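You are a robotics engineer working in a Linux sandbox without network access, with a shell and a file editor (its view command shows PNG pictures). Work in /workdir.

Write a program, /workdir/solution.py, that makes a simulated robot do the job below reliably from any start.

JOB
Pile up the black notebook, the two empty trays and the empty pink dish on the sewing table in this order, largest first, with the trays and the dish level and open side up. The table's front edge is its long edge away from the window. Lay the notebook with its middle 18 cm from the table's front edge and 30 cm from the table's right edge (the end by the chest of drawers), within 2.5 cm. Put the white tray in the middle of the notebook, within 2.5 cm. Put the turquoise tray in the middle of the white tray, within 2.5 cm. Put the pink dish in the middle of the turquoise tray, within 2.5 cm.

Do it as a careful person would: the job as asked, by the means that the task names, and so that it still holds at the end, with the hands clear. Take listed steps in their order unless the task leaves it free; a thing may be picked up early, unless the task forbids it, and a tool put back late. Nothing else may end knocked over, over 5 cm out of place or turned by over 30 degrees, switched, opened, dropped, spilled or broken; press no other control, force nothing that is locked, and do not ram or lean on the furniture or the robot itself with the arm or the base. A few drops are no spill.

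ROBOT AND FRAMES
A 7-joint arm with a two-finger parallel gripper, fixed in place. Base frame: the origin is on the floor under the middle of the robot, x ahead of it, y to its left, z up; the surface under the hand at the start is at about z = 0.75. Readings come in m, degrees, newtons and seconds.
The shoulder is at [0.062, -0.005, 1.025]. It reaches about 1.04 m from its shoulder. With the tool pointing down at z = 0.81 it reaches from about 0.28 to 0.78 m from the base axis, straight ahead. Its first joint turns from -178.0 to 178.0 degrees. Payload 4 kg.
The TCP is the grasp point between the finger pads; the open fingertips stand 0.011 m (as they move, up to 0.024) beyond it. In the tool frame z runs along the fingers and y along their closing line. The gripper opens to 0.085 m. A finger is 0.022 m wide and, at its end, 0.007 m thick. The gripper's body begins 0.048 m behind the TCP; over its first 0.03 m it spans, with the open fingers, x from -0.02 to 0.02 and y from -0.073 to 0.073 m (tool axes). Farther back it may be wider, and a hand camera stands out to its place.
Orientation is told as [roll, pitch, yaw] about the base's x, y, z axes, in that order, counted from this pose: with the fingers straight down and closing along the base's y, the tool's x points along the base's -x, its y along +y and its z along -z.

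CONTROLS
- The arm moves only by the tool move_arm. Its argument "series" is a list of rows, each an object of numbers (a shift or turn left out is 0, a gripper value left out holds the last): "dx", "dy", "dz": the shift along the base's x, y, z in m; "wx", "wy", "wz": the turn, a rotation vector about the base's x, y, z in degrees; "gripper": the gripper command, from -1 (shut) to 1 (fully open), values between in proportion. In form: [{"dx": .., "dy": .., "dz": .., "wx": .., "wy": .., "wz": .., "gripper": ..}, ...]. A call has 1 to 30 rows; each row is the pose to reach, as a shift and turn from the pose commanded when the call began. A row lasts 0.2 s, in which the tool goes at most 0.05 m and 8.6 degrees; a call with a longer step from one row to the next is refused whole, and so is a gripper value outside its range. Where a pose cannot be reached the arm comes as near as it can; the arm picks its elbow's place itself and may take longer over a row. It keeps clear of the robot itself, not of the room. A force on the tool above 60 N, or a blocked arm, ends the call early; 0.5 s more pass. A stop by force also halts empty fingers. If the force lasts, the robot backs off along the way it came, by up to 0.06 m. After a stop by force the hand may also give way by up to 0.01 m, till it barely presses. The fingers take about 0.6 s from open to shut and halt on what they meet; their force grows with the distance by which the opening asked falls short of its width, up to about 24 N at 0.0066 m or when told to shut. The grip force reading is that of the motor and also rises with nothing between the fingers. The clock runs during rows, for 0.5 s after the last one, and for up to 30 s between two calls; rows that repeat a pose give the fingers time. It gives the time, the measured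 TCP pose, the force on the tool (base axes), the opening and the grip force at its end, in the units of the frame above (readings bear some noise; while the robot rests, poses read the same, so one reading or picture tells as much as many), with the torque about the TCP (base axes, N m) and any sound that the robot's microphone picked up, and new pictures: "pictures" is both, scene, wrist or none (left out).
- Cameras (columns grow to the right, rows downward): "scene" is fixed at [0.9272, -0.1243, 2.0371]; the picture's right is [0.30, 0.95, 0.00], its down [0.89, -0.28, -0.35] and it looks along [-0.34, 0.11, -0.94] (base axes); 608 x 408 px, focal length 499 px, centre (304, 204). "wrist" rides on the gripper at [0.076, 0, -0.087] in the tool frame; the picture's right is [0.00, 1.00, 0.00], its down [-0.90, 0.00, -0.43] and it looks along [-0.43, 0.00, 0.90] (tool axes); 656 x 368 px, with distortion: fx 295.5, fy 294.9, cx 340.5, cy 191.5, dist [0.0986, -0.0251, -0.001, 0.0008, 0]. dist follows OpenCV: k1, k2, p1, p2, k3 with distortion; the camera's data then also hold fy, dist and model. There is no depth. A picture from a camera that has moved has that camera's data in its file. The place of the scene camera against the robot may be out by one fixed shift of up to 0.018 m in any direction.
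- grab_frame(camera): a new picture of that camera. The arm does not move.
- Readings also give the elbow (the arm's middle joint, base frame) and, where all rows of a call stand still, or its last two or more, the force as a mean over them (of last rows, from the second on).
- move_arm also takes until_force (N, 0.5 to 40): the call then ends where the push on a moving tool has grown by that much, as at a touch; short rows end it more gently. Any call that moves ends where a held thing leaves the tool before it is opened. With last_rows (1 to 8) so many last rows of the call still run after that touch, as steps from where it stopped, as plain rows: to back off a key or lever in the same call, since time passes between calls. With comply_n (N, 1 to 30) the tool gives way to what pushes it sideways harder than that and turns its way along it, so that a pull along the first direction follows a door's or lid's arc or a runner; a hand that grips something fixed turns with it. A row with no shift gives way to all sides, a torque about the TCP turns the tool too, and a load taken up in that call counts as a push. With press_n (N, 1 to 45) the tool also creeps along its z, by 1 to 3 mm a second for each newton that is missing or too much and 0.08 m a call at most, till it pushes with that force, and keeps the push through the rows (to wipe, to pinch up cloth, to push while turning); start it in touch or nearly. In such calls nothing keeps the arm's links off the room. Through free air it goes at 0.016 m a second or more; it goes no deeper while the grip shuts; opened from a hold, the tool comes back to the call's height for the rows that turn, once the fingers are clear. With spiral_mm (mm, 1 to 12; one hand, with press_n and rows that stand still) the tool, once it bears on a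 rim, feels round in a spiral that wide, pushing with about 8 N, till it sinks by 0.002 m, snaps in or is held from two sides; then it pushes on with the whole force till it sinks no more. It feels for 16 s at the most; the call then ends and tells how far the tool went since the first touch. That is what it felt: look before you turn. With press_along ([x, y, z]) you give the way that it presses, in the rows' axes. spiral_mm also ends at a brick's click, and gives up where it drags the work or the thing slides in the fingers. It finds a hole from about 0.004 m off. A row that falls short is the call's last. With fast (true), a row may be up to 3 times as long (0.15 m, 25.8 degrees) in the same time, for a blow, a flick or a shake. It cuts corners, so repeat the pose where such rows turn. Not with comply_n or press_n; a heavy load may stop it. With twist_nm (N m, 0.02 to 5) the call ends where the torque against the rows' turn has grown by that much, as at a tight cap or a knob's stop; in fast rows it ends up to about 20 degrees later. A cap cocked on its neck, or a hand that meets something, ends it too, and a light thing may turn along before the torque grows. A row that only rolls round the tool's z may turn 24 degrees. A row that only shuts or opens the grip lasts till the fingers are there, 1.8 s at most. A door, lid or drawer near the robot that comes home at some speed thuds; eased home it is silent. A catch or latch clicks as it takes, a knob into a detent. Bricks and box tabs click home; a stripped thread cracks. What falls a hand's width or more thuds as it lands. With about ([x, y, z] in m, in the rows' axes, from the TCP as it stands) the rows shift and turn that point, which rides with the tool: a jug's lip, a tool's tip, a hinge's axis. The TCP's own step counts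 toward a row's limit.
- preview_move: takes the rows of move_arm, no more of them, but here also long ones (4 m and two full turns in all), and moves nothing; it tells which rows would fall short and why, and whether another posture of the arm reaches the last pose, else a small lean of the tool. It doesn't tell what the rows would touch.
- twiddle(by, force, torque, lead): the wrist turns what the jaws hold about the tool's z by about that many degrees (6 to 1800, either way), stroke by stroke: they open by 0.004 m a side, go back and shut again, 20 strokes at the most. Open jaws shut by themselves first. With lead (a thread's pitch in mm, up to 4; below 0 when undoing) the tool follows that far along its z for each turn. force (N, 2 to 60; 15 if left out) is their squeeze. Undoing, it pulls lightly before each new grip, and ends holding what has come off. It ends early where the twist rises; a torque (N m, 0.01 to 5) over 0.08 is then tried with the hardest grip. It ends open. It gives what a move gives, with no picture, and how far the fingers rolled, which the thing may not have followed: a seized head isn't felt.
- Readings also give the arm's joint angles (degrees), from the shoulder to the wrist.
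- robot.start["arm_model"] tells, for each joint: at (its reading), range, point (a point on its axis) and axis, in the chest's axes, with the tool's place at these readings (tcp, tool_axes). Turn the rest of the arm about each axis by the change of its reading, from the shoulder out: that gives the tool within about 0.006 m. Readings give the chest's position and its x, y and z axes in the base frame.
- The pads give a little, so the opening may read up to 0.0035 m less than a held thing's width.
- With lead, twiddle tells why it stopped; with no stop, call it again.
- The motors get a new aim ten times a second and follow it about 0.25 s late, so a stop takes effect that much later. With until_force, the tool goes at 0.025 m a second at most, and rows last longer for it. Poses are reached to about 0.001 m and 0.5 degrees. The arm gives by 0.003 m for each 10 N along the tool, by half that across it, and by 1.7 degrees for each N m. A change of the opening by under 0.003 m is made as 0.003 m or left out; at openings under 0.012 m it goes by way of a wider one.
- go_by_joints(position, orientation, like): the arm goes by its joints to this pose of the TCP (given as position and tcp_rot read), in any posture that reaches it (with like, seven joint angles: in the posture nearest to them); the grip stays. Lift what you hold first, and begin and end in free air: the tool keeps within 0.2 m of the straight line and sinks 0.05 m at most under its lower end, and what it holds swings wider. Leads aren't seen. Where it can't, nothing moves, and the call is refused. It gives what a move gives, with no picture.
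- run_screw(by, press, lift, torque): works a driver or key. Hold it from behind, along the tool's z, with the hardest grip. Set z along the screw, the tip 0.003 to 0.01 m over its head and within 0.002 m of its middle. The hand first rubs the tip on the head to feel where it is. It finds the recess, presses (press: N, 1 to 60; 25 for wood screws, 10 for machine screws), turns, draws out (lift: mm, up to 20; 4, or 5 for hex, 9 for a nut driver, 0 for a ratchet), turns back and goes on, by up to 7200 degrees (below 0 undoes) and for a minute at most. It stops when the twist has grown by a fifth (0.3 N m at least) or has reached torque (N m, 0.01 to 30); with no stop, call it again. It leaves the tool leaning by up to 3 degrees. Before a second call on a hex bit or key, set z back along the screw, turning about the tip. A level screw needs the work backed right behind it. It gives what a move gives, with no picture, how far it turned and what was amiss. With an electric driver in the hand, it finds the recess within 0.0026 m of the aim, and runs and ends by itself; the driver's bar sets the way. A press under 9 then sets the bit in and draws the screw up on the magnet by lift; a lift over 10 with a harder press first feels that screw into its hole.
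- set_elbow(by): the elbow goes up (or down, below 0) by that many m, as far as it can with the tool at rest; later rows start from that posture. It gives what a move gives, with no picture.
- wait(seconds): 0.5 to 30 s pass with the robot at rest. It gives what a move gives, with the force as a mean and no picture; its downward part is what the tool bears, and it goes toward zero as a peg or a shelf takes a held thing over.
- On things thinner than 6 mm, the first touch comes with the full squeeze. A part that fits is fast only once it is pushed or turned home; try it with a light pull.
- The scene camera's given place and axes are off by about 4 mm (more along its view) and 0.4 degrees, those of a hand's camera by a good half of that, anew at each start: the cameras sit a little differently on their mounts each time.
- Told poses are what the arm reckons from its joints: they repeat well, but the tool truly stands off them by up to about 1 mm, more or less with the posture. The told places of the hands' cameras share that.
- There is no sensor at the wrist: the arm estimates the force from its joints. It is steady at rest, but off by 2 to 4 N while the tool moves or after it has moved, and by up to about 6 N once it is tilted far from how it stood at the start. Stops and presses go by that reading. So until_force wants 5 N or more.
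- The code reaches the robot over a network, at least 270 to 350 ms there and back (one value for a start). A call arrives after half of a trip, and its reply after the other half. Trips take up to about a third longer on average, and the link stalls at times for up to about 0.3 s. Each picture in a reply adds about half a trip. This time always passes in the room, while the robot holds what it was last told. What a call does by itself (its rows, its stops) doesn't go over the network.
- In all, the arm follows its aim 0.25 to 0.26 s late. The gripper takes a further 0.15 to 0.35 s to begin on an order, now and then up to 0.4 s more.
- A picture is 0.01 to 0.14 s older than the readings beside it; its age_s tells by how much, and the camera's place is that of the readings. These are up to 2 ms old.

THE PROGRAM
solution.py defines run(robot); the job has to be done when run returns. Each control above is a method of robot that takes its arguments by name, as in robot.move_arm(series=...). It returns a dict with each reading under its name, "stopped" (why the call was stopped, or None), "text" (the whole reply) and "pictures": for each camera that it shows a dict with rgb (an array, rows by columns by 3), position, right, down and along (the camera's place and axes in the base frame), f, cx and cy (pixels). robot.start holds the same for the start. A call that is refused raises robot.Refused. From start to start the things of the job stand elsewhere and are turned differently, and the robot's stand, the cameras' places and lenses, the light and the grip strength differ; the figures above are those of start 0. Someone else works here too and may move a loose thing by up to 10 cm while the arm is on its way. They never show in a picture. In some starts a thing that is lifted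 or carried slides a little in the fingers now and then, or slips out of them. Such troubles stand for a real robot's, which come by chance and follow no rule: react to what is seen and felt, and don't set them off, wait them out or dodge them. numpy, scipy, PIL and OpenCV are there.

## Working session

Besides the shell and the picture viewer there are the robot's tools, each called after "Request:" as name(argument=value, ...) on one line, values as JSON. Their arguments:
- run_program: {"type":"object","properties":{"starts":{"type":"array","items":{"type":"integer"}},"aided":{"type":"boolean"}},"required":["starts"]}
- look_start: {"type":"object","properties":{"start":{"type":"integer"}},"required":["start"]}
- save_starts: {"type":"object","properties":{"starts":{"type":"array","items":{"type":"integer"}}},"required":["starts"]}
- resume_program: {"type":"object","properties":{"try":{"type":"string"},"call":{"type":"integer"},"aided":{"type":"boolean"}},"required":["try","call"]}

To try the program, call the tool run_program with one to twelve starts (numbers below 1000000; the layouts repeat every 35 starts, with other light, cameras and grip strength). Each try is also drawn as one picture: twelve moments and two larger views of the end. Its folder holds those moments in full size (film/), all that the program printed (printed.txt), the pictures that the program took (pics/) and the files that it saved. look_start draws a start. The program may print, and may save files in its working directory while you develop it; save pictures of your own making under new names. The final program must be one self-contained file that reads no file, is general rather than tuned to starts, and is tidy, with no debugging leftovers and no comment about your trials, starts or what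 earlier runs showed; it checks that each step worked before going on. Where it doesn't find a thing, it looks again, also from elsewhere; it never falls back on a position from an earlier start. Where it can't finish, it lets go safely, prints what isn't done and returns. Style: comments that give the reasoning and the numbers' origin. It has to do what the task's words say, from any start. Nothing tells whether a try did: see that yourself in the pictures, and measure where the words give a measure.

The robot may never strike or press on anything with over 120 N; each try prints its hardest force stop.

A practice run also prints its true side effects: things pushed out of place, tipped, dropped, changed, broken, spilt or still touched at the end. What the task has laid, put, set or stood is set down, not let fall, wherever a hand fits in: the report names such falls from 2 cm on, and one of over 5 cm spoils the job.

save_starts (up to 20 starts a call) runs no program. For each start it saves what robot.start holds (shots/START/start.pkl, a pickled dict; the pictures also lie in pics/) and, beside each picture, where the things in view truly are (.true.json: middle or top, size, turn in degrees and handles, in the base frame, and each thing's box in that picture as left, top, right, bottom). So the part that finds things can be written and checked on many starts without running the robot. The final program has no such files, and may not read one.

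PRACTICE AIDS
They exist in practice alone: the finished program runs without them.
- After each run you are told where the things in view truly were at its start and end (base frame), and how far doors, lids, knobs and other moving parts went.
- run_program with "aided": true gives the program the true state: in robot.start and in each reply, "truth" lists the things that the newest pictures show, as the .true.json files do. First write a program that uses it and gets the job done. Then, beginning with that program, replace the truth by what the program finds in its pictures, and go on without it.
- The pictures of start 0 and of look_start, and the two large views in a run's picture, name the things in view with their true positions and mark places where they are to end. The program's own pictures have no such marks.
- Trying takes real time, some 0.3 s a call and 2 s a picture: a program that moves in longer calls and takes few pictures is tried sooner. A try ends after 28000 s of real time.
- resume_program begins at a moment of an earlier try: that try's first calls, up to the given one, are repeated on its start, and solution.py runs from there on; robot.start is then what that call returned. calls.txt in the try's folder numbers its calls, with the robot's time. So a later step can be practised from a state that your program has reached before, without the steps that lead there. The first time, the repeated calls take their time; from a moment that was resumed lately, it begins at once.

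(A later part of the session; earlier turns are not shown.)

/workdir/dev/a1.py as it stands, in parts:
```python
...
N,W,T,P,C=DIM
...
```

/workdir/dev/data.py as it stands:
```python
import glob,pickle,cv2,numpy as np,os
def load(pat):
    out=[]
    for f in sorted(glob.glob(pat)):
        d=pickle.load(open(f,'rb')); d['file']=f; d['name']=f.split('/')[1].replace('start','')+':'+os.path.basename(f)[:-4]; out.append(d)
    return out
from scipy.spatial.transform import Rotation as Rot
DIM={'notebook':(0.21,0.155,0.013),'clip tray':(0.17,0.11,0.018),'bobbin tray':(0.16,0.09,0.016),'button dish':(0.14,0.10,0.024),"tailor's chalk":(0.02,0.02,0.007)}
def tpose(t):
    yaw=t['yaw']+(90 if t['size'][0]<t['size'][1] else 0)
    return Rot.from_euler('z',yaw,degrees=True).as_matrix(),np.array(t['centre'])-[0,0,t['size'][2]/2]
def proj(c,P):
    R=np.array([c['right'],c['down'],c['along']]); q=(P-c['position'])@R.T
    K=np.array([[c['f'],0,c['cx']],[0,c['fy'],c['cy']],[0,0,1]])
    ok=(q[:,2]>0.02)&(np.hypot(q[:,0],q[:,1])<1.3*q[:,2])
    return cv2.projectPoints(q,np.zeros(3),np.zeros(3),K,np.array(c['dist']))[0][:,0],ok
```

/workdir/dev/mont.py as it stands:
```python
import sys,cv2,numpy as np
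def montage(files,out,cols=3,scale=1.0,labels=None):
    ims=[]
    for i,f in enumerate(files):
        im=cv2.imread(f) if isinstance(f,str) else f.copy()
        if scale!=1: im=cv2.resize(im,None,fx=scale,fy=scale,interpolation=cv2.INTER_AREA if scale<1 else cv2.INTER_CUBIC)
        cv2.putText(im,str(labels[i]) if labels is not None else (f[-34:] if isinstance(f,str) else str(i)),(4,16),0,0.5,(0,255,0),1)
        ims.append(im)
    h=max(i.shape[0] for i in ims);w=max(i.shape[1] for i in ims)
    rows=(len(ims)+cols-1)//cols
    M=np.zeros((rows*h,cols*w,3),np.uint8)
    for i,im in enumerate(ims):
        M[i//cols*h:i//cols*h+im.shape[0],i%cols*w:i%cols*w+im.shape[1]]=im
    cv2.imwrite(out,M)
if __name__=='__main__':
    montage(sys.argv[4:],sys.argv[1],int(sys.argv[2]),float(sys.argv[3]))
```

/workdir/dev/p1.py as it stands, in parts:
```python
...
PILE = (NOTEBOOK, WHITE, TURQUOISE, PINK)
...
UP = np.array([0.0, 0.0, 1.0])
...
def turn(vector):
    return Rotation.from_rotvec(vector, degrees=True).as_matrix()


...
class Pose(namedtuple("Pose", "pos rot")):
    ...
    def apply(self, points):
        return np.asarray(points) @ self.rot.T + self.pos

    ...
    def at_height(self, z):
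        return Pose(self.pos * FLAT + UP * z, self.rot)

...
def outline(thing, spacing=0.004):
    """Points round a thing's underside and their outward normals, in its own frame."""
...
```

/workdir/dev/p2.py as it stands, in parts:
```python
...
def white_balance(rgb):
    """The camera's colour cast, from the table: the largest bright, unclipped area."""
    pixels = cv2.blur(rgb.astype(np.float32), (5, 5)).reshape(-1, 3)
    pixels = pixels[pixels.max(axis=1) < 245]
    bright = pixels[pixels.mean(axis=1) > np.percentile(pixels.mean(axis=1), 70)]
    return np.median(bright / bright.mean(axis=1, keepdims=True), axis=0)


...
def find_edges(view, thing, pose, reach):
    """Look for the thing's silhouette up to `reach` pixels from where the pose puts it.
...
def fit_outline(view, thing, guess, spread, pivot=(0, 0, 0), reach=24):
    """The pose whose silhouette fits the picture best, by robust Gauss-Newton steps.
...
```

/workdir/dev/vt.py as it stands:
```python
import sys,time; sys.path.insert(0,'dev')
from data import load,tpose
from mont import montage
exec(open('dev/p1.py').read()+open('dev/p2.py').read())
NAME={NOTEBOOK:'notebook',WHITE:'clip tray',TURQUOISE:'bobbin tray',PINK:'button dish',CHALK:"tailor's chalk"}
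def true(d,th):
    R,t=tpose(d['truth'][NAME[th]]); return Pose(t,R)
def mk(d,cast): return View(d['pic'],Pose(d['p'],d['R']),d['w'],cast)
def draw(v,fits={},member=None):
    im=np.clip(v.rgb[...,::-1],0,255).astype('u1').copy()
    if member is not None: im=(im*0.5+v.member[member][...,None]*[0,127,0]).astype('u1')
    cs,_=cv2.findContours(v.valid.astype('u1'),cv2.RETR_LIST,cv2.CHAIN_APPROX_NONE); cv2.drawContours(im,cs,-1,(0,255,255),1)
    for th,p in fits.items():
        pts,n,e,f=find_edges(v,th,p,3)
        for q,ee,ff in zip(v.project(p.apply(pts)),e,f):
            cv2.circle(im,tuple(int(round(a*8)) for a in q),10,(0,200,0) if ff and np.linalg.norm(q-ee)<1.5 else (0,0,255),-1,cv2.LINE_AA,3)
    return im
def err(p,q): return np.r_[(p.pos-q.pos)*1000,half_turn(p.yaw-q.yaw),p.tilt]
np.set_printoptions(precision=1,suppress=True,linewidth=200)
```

View /workdir/dev/m1.png

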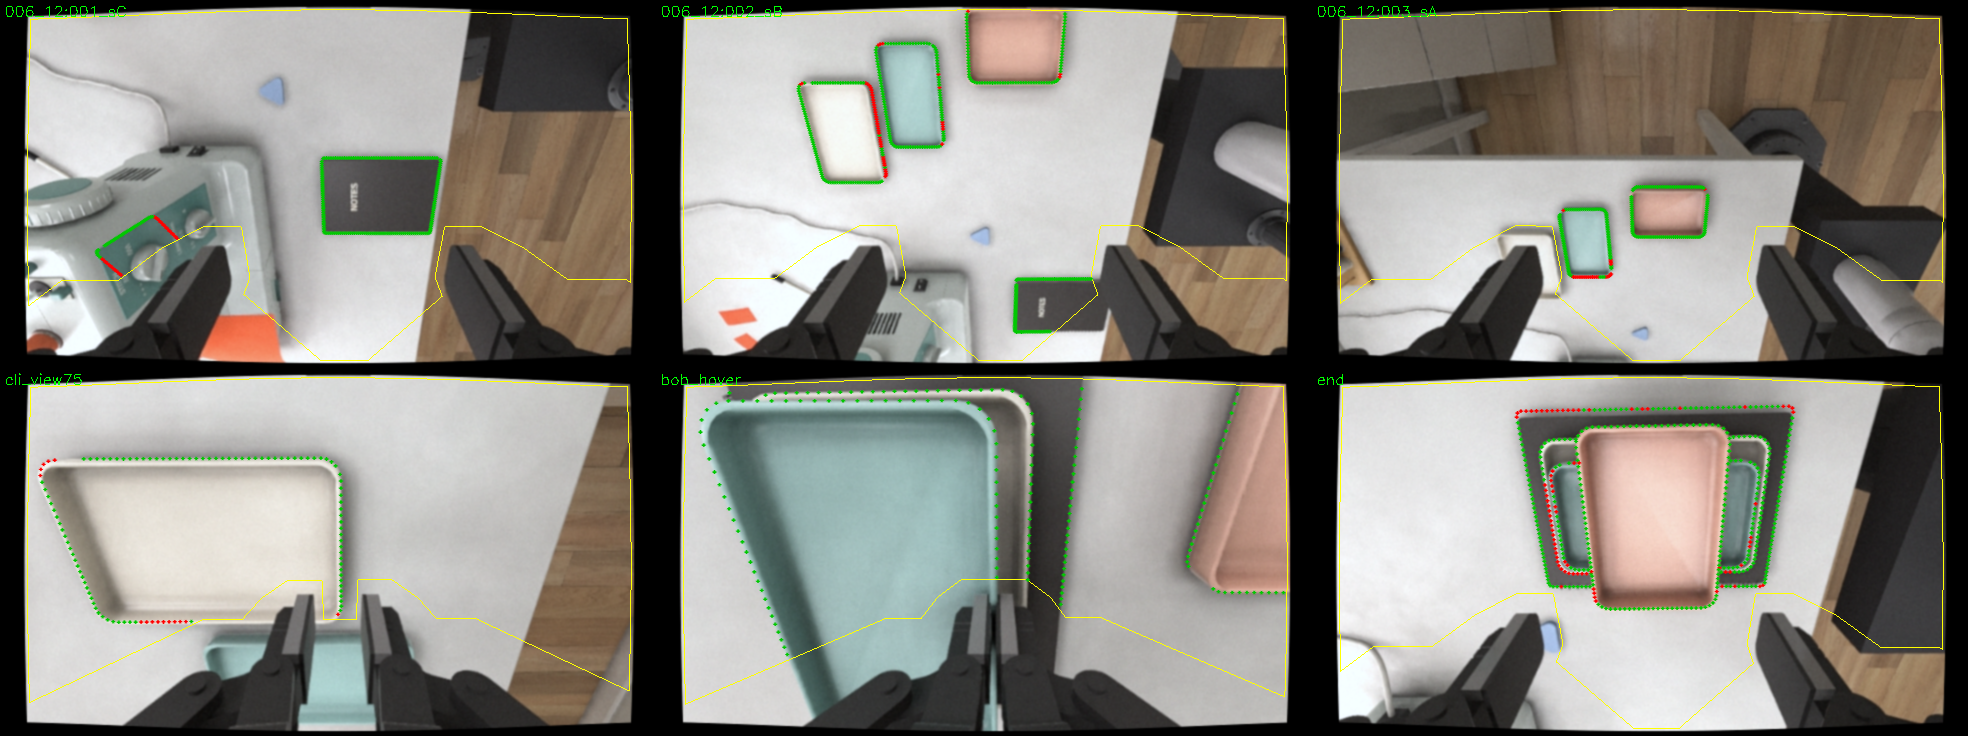

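```bash
cd /workdir; cat > dev/cal.py <<'E'
exec(open('dev/vt.py').read())
from scipy.optimize import least_squares
obs=[]; starts=(0,1,6,12,13,29)
for si,s in enumerate(starts):
    D=load(f'runs/006_start{s}/*.pkl'); cast=white_balance(D[1]['pic']['rgb'])
    for d in D:
        if not(d['tag'] in('sA','sB','nb95','nb86') or 'view' in d['tag'] or d['tag'].endswith('_at')): continue
        v=mk(d,cast)
        for ti,th in enumerate(PILE):
            if NAME[th] not in d['truth']: continue
            if d['truth'][NAME[th]]['centre']!=D[2]['truth'][NAME[th]]['centre']: continue
            p=true(d,th).at_height(0.75)
            f=fit_outline(v,th,p,(.005,.005,.003,1,1,1),reach=14)
            if f.seen<0.3 or f.match<0.4: continue
            pts,n,e,fd=find_edges(v,th,f.pose,5)
            ring,out=outline(th); idx=np.argmin(np.linalg.norm(pts[:,None,:2]-ring[None,:,:2],axis=2),1)
            obs.append((si,ti,v.origin,v.axes,v.focal,v.centre,p,ring[idx][fd],out[idx][fd],(pts[:,2]<0.003)[fd],n[fd],e[fd]))
def res(x,detail=False):
    G=x[:16].reshape(4,4); C=x[16:52].reshape(6,6); O=x[52:].reshape(6,4,2); r=[]
    for si,ti,o,A,F,c,p,ring,out,low,n,e in obs:
        th=PILE[ti]; fi,ri,rd,dc=G[ti]/1000
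        P=ring-out*np.where(low,fi,ri)[:,None]+UP*np.where(low,0.002,th.height-rd)[:,None]
        P=P-out*dc*(np.abs(out).sum(1)-1)[:,None]
        q=(p.apply(P)+np.r_[O[si,ti],0]/1000-o)@A.T
        q=(q-C[si,:3]/1000)@turn(C[si,3:])
        r.append(np.sum((c+F*q[:,:2]/q[:,2:]-e)*n,1))
    if detail: return r
    return np.r_[np.concatenate(r)/2,(C/[2,2,2,.2,.2,.2]).ravel()*.5,O.ravel()/.3*.5,G[:,2]/1*.5]
sol=least_squares(res,np.zeros(52+48),loss='soft_l1',f_scale=0.4)
np.set_printoptions(precision=2)
print('foot inset, rim inset, rim drop, dcorner\n',sol.x[:16].reshape(4,4));print(sol.x[16:52].reshape(6,6))
r=res(sol.x,True)
for ti in range(4):
    for lowv in(0,1):
        a=np.concatenate([rr[o[9]==lowv] for rr,o in zip(r,obs) if o[1]==ti]); print(ti,lowv,len(a),np.percentile(a,[5,25,50,75,95]))
E
time python3 dev/cal.py
```

```text
foot inset, rim inset, rim drop, dcorner
 [[0.48 2.41 0.74 3.56]
 [1.87 1.2  2.15 0.49]
 [3.87 0.85 2.54 0.19]
 [1.28 0.54 2.68 1.36]]
[[ 0.48 -1.16 10.22 -0.2   0.18  0.13]
 [ 2.25 -2.86  5.9  -0.09  0.    0.06]
 [-0.07 -2.89  1.22 -0.3  -0.    0.12]
 [ 1.7  -2.7   8.42  0.05 -0.13  0.02]
 [ 0.43  0.61  2.91 -0.14 -0.03 -0.03]
 [-0.97  0.5   4.48 -0.12  0.03 -0.07]]
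0 0 2567 [-1.61 -0.91 -0.    0.82  2.5 ]
0 1 358 [-1.22 -0.18  0.04  0.19  0.56]
1 0 1594 [-1.91 -0.21  0.14  0.46  1.27]
1 1 766 [-2.83 -0.37  0.36  1.67  3.11]
2 0 2050 [-1.09 -0.27  0.15  0.64  1.26]
2 1 556 [-6.68  0.05  0.4   0.71  1.53]
3 0 2206 [-0.72 -0.28  0.12  0.54  1.28]
3 1 497 [-0.57 -0.25  0.3   0.85  2.39]
real	0m15.782s
user	0m18.016s
sys	0m0.468s
```

```bash
cd /workdir; python3 - <<'E'
s=open('dev/cal.py').read()
s=s[:s.index('def res(')]+'''
def res(x,detail=False):
    G=x[:24].reshape(4,6); C=x[24:60].reshape(6,6); O=x[60:108].reshape(6,4,2); r=[]
    for si,ti,o,A,F,c,p,ring,out,low,n,e in obs:
        th=PILE[ti]; fi,rx,ry,dc,pb,pf=G[ti]/1000
        P=ring-np.where(low[:,None],out*fi,out*[rx,ry,0])+UP*np.where(low,0.002,th.height-x[108]/1000)[:,None]
        P=P-out*dc*(np.abs(out).sum(1)-1)[:,None]
        q=(p.apply(P)+np.r_[O[si,ti],0]/1000-o)@A.T
        q=(q-C[si,:3]/1000)@turn(C[si,3:])
        rr=np.sum((c+F*q[:,:2]/q[:,2:]-e)*n,1)+np.where(low,pf,pb)*1000
        r.append(rr)
    if detail: return r
    return np.r_[np.concatenate([rr*(0.1 if o[1]==0 else 1) for rr,o in zip(r,obs)])/2,(C/[2,2,4,.2,.2,.2]).ravel()*.5,O.ravel()/.3*.5,(x[108]-0.7)*2]
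sol=least_squares(res,np.zeros(109),loss='cauchy',f_scale=0.3)
np.set_printoptions(precision=2)
print('foot inset, rim inset x y, dcorner, pix bias rim, foot\\n',sol.x[:24].reshape(4,6),sol.x[108]);print(sol.x[24:60].reshape(6,6))
r=res(sol.x,True)
for ti in range(4):
    for lowv in(0,1):
        a=np.concatenate([rr[o[9]==lowv] for rr,o in zip(r,obs) if o[1]==ti]); print(ti,lowv,len(a),np.percentile(a,[5,25,50,75,95]))
for k,nm in enumerate(['+x','+y','-x','-y']):
    a=np.concatenate([rr[(o[8]@[[1,0,-1,0][k],[0,1,0,-1][k],0]>0.99)&~o[9]]*np.linalg.norm(o[2]-o[6].pos)/0.295 for rr,o in zip(r,obs) if o[1]==0 and o[2][2]<1.1]); print('nb',nm,len(a),np.percentile(a,[25,50,75]) if len(a) else '')
'''
open('dev/cal.py','w').write(s)
E
time python3 dev/cal.py
```

```text
foot inset, rim inset x y, dcorner, pix bias rim, foot
 [[-0.3   0.34  2.32  3.42 -0.06 -0.14]
 [-0.31  0.3   0.27  0.45 -0.85 -2.23]
 [-1.98  0.1  -0.1   0.21 -0.97 -3.42]
 [ 0.08 -0.49 -0.4   0.98 -1.06 -1.29]] 2.8583571648403034
[[ 0.07 -1.11  9.44 -0.16  0.21  0.14]
 [ 1.81 -2.77  5.13 -0.04  0.03  0.01]
 [ 0.21 -2.67  0.6  -0.25  0.01  0.1 ]
 [ 1.51 -2.54  7.9   0.1  -0.08  0.06]
 [ 0.13  0.34  2.17 -0.15  0.02 -0.  ]
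 [-0.06  1.39  3.95  0.05  0.03 -0.1 ]]
0 0 2567 [-1.8  -0.35  0.05  0.52  1.28]
0 1 358 [-1.27 -0.24  0.14  0.31  0.75]
1 0 1594 [-1.76 -0.24 -0.01  0.22  1.  ]
1 1 766 [-4.12 -0.78 -0.05  0.53  2.24]
2 0 2050 [-0.84 -0.28  0.02  0.34  1.49]
2 1 556 [-0.54 -0.24 -0.01  0.24  0.72]
3 0 2206 [-0.76 -0.27 -0.02  0.31  0.89]
3 1 497 [-0.59 -0.27  0.    0.46  1.56]
nb +x 341 [-0.52 -0.26 -0.05]
nb +y 527 [-0.76  0.53  0.85]
nb -x 408 [0.03 0.2  0.44]
nb -y 612 [-0.27  0.23  0.56]
real	0m34.792s
user	0m40.919s
sys	0m0.581s
```

```bash
cd /workdir; ls; ls dev runs; cat dev/p1.py
```

```text
dev
pics
runs
shots
solution.py
start0
dev:
a1.py
cal.py
data.py
e1.py
e2.py
e3.py
lib0.py
m1.png
m2.png
mont.py
ortho.py
p1.py
p2.py
pm.py
t1.py
tab.py
vt.py
z.png

runs:
003_start0
004_start2
005_start2
006_start0
006_start1
006_start12
006_start13
006_start29
006_start6
"""Pile up the notebook, the white tray, the turquoise tray and the pink dish.

All four are wider than the gripper opens. So the notebook is slid over the table under
two pressing fingertips, and the trays and the dish are carried by a pinch on one wall.
The turquoise tray is nested in the white one, and the dish is set across it.

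Everything is located with the wrist camera, by fitting each thing's outline. The main
loop looks at the pile and mends its lowest wrong layer, so a thing that has been moved
or has slipped is dealt with like one that has not been fetched yet.

Units: metres, degrees, newtons; positions are in the base frame unless said otherwise.
"""
from collections import namedtuple

import cv2
import numpy as np
from scipy.spatial.transform import Rotation

# ------------------------------------------------------------------------------ the job

# Outer sizes of the things; "corner" is the radius of their corners seen from above.
Thing = namedtuple("Thing", "name length width height corner")
NOTEBOOK = Thing("notebook", 0.210, 0.155, 0.013, 0.004)
WHITE = Thing("white tray", 0.170, 0.110, 0.018, 0.012)
TURQUOISE = Thing("turquoise tray", 0.160, 0.090, 0.016, 0.012)
PINK = Thing("pink dish", 0.140, 0.100, 0.024, 0.012)
CHALK = Thing("chalk", 0.046, 0.046, 0.007, 0.023)  # a disc that covers the triangle
PILE = (NOTEBOOK, WHITE, TURQUOISE, PINK)
WALL, FLOOR = 0.003, 0.004  # thickness of the trays' walls and floors

TABLE_Z = 0.75
GOAL = (0.18, 0.30)  # the notebook's middle, from the front edge and from the right edge
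TOLERANCE = 0.025

# Height of each thing's underside in the finished pile. The turquoise tray is 4 mm
# shorter than the white one is inside, and stands on its floor; the dish is wider than
# the turquoise tray and stands on its rim.
PILE_Z = {NOTEBOOK: TABLE_Z, WHITE: TABLE_Z + NOTEBOOK.height}
PILE_Z[TURQUOISE] = PILE_Z[WHITE] + FLOOR
PILE_Z[PINK] = PILE_Z[TURQUOISE] + TURQUOISE.height

# ----------------------------------------------------------------------------- geometry

UP = np.array([0.0, 0.0, 1.0])
FLAT = np.array([1.0, 1.0, 0.0])
TOOL_DOWN = np.diag([-1.0, 1.0, -1.0])  # the tool's axes at orientation [0, 0, 0]


def turn(vector):
    return Rotation.from_rotvec(vector, degrees=True).as_matrix()


def unit(vector):
    return vector / np.linalg.norm(vector, axis=-1, keepdims=True)


def bearing(vector):
    return float(np.degrees(np.arctan2(vector[1], vector[0])))


def half_turn(angle, lowest=-90.0):
    """The angle, changed by half turns into [lowest, lowest + 180)."""
    return (angle - lowest) % 180.0 + lowest


def lean_of(axis):
    """The rotation vector that tips the vertical onto this axis."""
    normal = np.cross(UP, axis)
    sine = np.linalg.norm(normal)
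    return normal * np.degrees(np.arctan2(sine, axis[2])) / max(sine, 1e-9)


class Pose(namedtuple("Pose", "pos rot")):
    """A frame. A thing's has its origin under its middle, x along it and z up."""

    def __matmul__(self, other):
        return Pose(self.pos + self.rot @ other.pos, self.rot @ other.rot)

    def inverse(self):
        return Pose(-self.rot.T @ self.pos, self.rot.T)

    def apply(self, points):
        return np.asarray(points) @ self.rot.T + self.pos

    def shifted(self, by):
        return Pose(self.pos + by, self.rot)

    def at_height(self, z):
        return Pose(self.pos * FLAT + UP * z, self.rot)

    @property
    def yaw(self):
        return bearing(self.rot[:, 0])

    @property
    def tilt(self):
        return float(np.linalg.norm(lean_of(self.rot[:, 2])))


def level_pose(point, z, yaw):
    return Pose(np.array([point[0], point[1], z]), turn(UP * yaw))


def apart(a, b):
    """Distance of two points as seen from above."""
    return float(np.hypot(a[0] - b[0], a[1] - b[1]))


def outline(thing, spacing=0.004):
    """Points round a thing's underside and their outward normals, in its own frame."""
    core = np.array([thing.length / 2 - thing.corner, thing.width / 2 - thing.corner, 0])
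    hubs = core * np.array([[1, 1, 0], [-1, 1, 0], [-1, -1, 0], [1, -1, 0]])
    points, normals = [], []
    for side in range(4):
        start, end = hubs[side], hubs[(side + 1) % 4]
        arc = np.linspace(0, 90, max(1, round(1.57 * thing.corner / spacing)), endpoint=False)
        run = np.linspace(0, 1, max(1, round(apart(start, end) / spacing)), endpoint=False)
        for angle, part in [(a, 0) for a in arc] + [(90, p) for p in run]:
            angle = np.radians(90 * side + angle)
            normals.append([np.cos(angle), np.sin(angle), 0])
            points.append(start + (end - start) * part)
    return np.array(points) + thing.corner * np.array(normals), np.array(normals)


def distance_to(thing, pose, points):
    """Distance of points from a thing's outline as seen from above; below 0 inside."""
    local = (np.asarray(points)[..., :2] - pose.pos[:2]) @ turn(UP * pose.yaw)[:2, :2]
    over = np.abs(local) - [thing.length / 2 - thing.corner, thing.width / 2 - thing.corner]
    return (np.linalg.norm(np.maximum(over, 0), axis=-1)
            + np.minimum(over.max(axis=-1), 0) - thing.corner)


def fingertip(opening):
    """How far the fingertips stand beyond the TCP; measured by touching the table."""
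    return float(np.interp(opening, [0.015, 0.03, 0.06, 0.085], [0.0241, 0.0234, 0.019, 0.011]))
```

```bash
cd /workdir; cat dev/p2.py
```

```text
# ------------------------------------------------------------------------------- vision


def ramp(value, zero, one):
    return np.clip((value - zero) / (one - zero), 0, 1)


def sample(image, pixels):
    """The image at an array (rows, columns, 2) of pixel positions; 0 outside of it."""
    return cv2.remap(image, pixels.astype(np.float32), None, cv2.INTER_LINEAR)


def white_balance(rgb):
    """The camera's colour cast, from the table: the largest bright, unclipped area."""
    pixels = cv2.blur(rgb.astype(np.float32), (5, 5)).reshape(-1, 3)
    pixels = pixels[pixels.max(axis=1) < 245]
    bright = pixels[pixels.mean(axis=1) > np.percentile(pixels.mean(axis=1), 70)]
    return np.median(bright / bright.mean(axis=1, keepdims=True), axis=0)


class View:
    """A wrist picture without distortion and colour cast, its pixels sorted by thing."""

    def __init__(self, picture, tool, opening, cast):
        self.origin = np.array(picture["position"], float)
        self.axes = np.array([picture["right"], picture["down"], picture["along"]], float)
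        self.focal = np.array([picture["f"], picture.get("fy", picture["f"])])
        self.centre = np.array([picture["cx"], picture["cy"]])
        lens = np.array([[self.focal[0], 0, self.centre[0]],
                         [0, self.focal[1], self.centre[1]], [0, 0, 1]])
        dist = np.array(picture.get("dist", np.zeros(5)), float)
        raw = (picture["rgb"] / cast).astype(np.float32)
        self.rgb = cv2.GaussianBlur(cv2.undistort(raw, lens, dist), (0, 0), 0.7)

        valid = (cv2.undistort(np.ones(raw.shape[:2], np.float32), lens, dist) > 0.99)
        valid = valid.astype(np.uint8)
        self.mask_fingers(valid, tool, opening)
        self.valid = cv2.erode(valid, np.ones((5, 5)), borderValue=0).astype(np.float32)

        # Log ratios of the channels change little with light and shade. Against the
        # table (0, 0), red/green and green/blue are about: white tray (0.03, 0.05),
        # turquoise tray (-0.19, 0.01), dish (0.24, 0.10), chalk (-0.14, -0.19), wooden
        # floor (0.19, 0.25). The ramps lie between those.
        logs = np.log(cv2.GaussianBlur(self.rgb, (0, 0), 0.8) + 4)
        rg, gb = logs[..., 0] - logs[..., 1], logs[..., 1] - logs[..., 2]
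        grey = self.rgb.mean(axis=2)
        neutral = ramp(np.abs(rg), 0.13, 0.08) * ramp(np.abs(gb), 0.17, 0.12)
        # Exposure is automatic, so brightness counts relative to the table's. The
        # notebook has about 0.35 of it, a tray's shaded wall 0.4 to 0.7.
        self.light = grey / np.percentile(grey[self.valid * neutral > 0.5], 80)
        lit = ramp(self.light, 0.2, 0.3)
        self.table = neutral * ramp(self.light, 0.55, 0.65)
        self.member = {
            NOTEBOOK: neutral * ramp(self.light, 0.62, 0.5),
            WHITE: (neutral * ramp(0.5 * rg + gb, 0.015, 0.045) * ramp(rg, -0.05, -0.02)
                    * ramp(self.light, 0.45, 0.55)),
            TURQUOISE: lit * ramp(rg, -0.06, -0.12) * ramp(gb, -0.10, -0.06),
            PINK: (lit * ramp(rg, 0.10, 0.16) * ramp(rg, 0.55, 0.45)
                   * ramp(gb - 0.7 * rg, 0.02, -0.02)),
            CHALK: lit * ramp(rg, -0.04, -0.08) * ramp(gb, -0.08, -0.13),
        }

    def project(self, points):
        local = (points - self.origin) @ self.axes.T
        return self.centre + self.focal * local[..., :2] / np.maximum(local[..., 2:], 0.005)

    def mask_fingers(self, valid, tool, opening):
        """Blank out the fingers and their links, each as the hull of two cross-sections."""
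        half, tip = opening / 2, fingertip(opening)
        sections = [(0.012, half - 0.001, half + 0.012, tip + 0.001),  # |x|, y from, y to, z
                    (0.014, half - 0.001, half + 0.019, tip - 0.016),
                    (0.015, half - 0.002, half + 0.024, tip - 0.038),
                    (0.022, half - 0.012, half + 0.030, tip - 0.040),
                    (0.022, 0.0, 0.075, -0.055)]
        for side in (1, -1):
            for pair in zip(sections, sections[1:]):
                corners = [(sign * x, side * y, z) for x, y0, y1, z in pair
                           for sign in (1, -1) for y in (y0, y1)]
                hull = cv2.convexHull(self.project(tool.apply(corners)).astype(np.int32))
                cv2.fillConvexPoly(valid, hull, 0)

    def from_above(self, image, grid, z):
        """The image as a map of the plane at height z; grid holds the cells' x and y."""
        return sample(image, self.project(np.dstack([grid, np.full(grid.shape[:2], z)])))

    def showing(self, thing):
        """Where the thing could show: in the picture, and not under a higher layer."""
        higher = PILE[PILE.index(thing) + 1:] if thing in PILE else ()
        return self.valid * np.prod([1 - self.member[t] for t in higher], axis=0, dtype=np.float32)


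def cells(x_range, y_range, size):
    return np.dstack(np.meshgrid(np.arange(*x_range, size), np.arange(*y_range, size),
                                 indexing="ij"))


def fit_line(points):
    """Slope and offset of the line v = a * u + b that most points (u, v) lie on, or None."""
    if len(points) < 60:
        return None
    u, v = np.array(points).T
    pairs = np.random.default_rng(0).integers(len(u), size=(200, 2))
    pairs = pairs[np.abs(u[pairs[:, 0]] - u[pairs[:, 1]]) > 0.08]
    lines = [np.polyfit(u[pair], v[pair], 1) for pair in pairs]
    near = max((np.abs(np.polyval(line, u) - v) < 0.004 for line in lines), key=np.sum, default=[])
    return np.polyfit(u[near], v[near], 1) if np.sum(near) >= 60 else None


def find_table(views):
    """The table's frame, or None: origin at the front right corner, x toward the window.

    The robot faces the front edge, so the right end is toward -y. The edges are where
    the bright top begins along the rows and the columns of a map of the table's plane.
    """
    size = 0.002
    grid = cells((0.05, 1.0), (-0.8, 0.8), size)
    front, right = [], []
    for view in views:
        valid = view.from_above(view.valid, grid, TABLE_Z) > 0.99
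        top = valid & (view.from_above(view.table, grid, TABLE_Z) > 0.5)
        top = cv2.morphologyEx(top.astype(np.uint8), cv2.MORPH_OPEN, np.ones((5, 5)))
        count, labels, stats, _ = cv2.connectedComponentsWithStats(top)
        if count < 2:
            continue
        top = labels == 1 + np.argmax(stats[1:, cv2.CC_STAT_AREA])
        for j, i in enumerate(top.argmax(axis=0)):
            if i >= 5 and valid[i - 5:i, j].all():
                front.append((grid[i, j, 1], grid[i, j, 0] - size / 2))
        for i, j in enumerate(top.argmax(axis=1)):
            if j >= 5 and valid[i, j - 5:j].all():
                right.append((grid[i, j, 0], grid[i, j, 1] - size / 2))
    front, right = fit_line(front), fit_line(right)
    if front is None or right is None or abs(front[0] + right[0]) > 0.05:  # 3 degrees off square
        return None
    corner = np.linalg.solve([[1, -front[0]], [-right[0], 1]], [front[1], right[1]])
    return level_pose(corner, TABLE_Z, bearing([1, -front[0]]))


def search(view, thing, table):
    """A rough level pose of the thing anywhere on the table in this view, or None.

    A band inside the outline must have the thing's colour and a band outside must not.
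    Bands, because the white tray's floor loses its tint where it is overexposed.
    """
    size = 0.004
    x, y = table.pos[:2]
    grid = cells((x - 0.06, x + 0.85), (y - 0.06, y + 1.1), size)
    z = TABLE_Z + thing.height
    known = view.from_above(view.showing(thing), grid, z)
    if thing is NOTEBOOK:  # the robot's stand beside the table is black too
        ground = view.origin + (np.dstack([grid, np.full(grid.shape[:2], z)]) - view.origin) * (
            (view.origin[2] - TABLE_Z) / (view.origin[2] - z))
        known *= table.inverse().apply(ground)[..., :2].min(axis=2) > 0.004
    colour = view.from_above(view.member[thing], grid, z) * known
    span = size * round(np.hypot(thing.length, thing.width) / 2 / size + 7)
    patch = cells((-span, span + size / 2), (-span, span + size / 2), size)
    best, found = 0.5, None
    for yaw in range(0, 180, 6) if thing in PILE else [0]:
        depth = distance_to(thing, level_pose((0, 0), 0, yaw), patch)
        inner = (depth < -0.002) & (depth > -0.018) if thing in PILE else depth < -0.012
        score, enough = 0, True
        for band, sign in ((inner, 1), ((depth > 0.004) & (depth < 0.020), -1)):
            kernel = (band / band.sum()).astype(np.float32)
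            cover, hits = (cv2.filter2D(image, -1, kernel, borderType=cv2.BORDER_CONSTANT)
                           for image in (known, colour))
            # The constant makes a whole outline win over a part of one.
            score += sign * hits / (cover + 0.1)
            enough &= cover > 0.4
        score = np.where(enough, score, 0)
        at = np.unravel_index(score.argmax(), score.shape)
        if score[at] > best:
            best, found = score[at], level_pose(grid[at], TABLE_Z, yaw)
    return found


def find_edges(view, thing, pose, reach):
    """Look for the thing's silhouette up to `reach` pixels from where the pose puts it.

    Returns the outline points that could show (in the thing's frame), their outward
    normals in the picture, the edges' pixel positions, and which of them were found.
    """
    ring, outward = outline(thing)
    # A wall's silhouette is its top edge, or its foot where the camera sees its outside.
    # Both edges are rounded; the insets are from fitting pictures of known poses.
    foot = ring - outward * FOOT_INSET + UP * 0.002
    rim = ring - outward * RIM_INSET + UP * (thing.height - RIM_DROP)
    pixels = view.project(pose.apply(rim))
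    tangent = unit(np.roll(pixels, -1, axis=0) - np.roll(pixels, 1, axis=0))
    normals = tangent[:, ::-1] * [1, -1]
    normals *= np.sign(np.sum(normals * (pixels - pixels.mean(axis=0))))
    lower = np.sum((view.project(pose.apply(foot)) - pixels) * normals, axis=1) > 0
    points = np.where(lower[:, None], foot, rim)
    pixels = view.project(pose.apply(points))

    # Profiles across the outline in half pixels. The edge is the steepest change of
    # colour among the places that have the thing's colour 2.5 pixels inside only.
    pad = 5
    steps = np.arange(-2 * reach - pad, 2 * reach + pad + 1) / 2
    lines = pixels[:, None] + normals[:, None] * steps[:, None]
    member, valid = sample(view.member[thing], lines), sample(view.valid, lines)
    colour = sample(view.rgb, lines)
    colour += 3 * (colour - colour.mean(axis=2, keepdims=True))  # hue tells more than shade
    slope = np.linalg.norm(np.gradient(colour, axis=1), axis=2)[:, pad:-pad]
    drop = (member[:, :-2 * pad] - member[:, 2 * pad:]) * valid[:, :-2 * pad] * valid[:, 2 * pad:]
    strength = slope * ramp(drop, 0.25, 0.6)
    peak = strength.argmax(axis=1)
    window = np.abs(np.arange(strength.shape[1]) - peak[:, None]) <= 3
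    weight = window * np.maximum(strength - 0.6 * strength.max(axis=1, keepdims=True), 0)
    shift = weight @ steps[pad:-pad] / (weight.sum(axis=1) + 1e-9)

    inside = sample(view.showing(thing), (pixels - 2 * normals)[None])[0]
    show = (inside > 0.5) & (sample(view.valid, (pixels + 3 * normals)[None])[0] > 0.99)
    edges = pixels + normals * shift[:, None]
    return points[show], normals[show], edges[show], strength.max(axis=1)[show] > 1


Fit = namedtuple("Fit", "pose seen match slack")
FOOT_INSET, RIM_INSET, RIM_DROP = 0.001, 0.0, 0.001


def fit_outline(view, thing, guess, spread, pivot=(0, 0, 0), reach=24):
    """The pose whose silhouette fits the picture best, by robust Gauss-Newton steps.

    `spread` tells how far off the guess may be: three shifts and three turns about
    `pivot`, in the thing's axes. The result has the share of the outline that could be
    seen, the share of that which matches, and the uncertainty of the middle (slack).
    """
    spread, pivot = np.array(spread, float), np.array(pivot, float)

    def posed(x):
        rot = turn(x[3:] * spread[3:])
        return guess @ Pose(x[:3] * spread[:3] + pivot - rot @ pivot, rot)

    x, information = np.zeros(6), np.eye(6)
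    for reach in [r for r in (40, 40, 24, 24, 14, 8, 5, 3, 3) if r <= reach]:
        points, normals, edges, found = find_edges(view, thing, posed(x), reach)
        if found.sum() < 10:
            return Fit(guess, 0.0, 0.0, np.inf)

        def misses(x):
            return np.sum((view.project(posed(x).apply(points)) - edges) * normals, axis=1)

        for scale in (reach / 2, reach / 3, reach / 4):
            miss = misses(x)
            jacobian = np.array([misses(x + d) - miss for d in 1e-3 * np.eye(6)]).T / 1e-3
            # Neighbouring points err alike, so twenty of them count as one of 0.4 pixels.
            weight = found / (1 + (miss / scale) ** 2) ** 2 / (20 * 0.4 ** 2)
            information = jacobian.T @ (jacobian * weight[:, None]) + np.eye(6)
            x = x - np.linalg.solve(information, jacobian.T @ (weight * miss) + x)
    slack = np.sqrt(np.diag(np.linalg.inv(information))[:2]) * spread[:2]
    return Fit(posed(x), len(points) / len(outline(thing)[0]),
               float(np.mean(found & (np.abs(misses(x)) < 1.5))), float(slack.max()))
```

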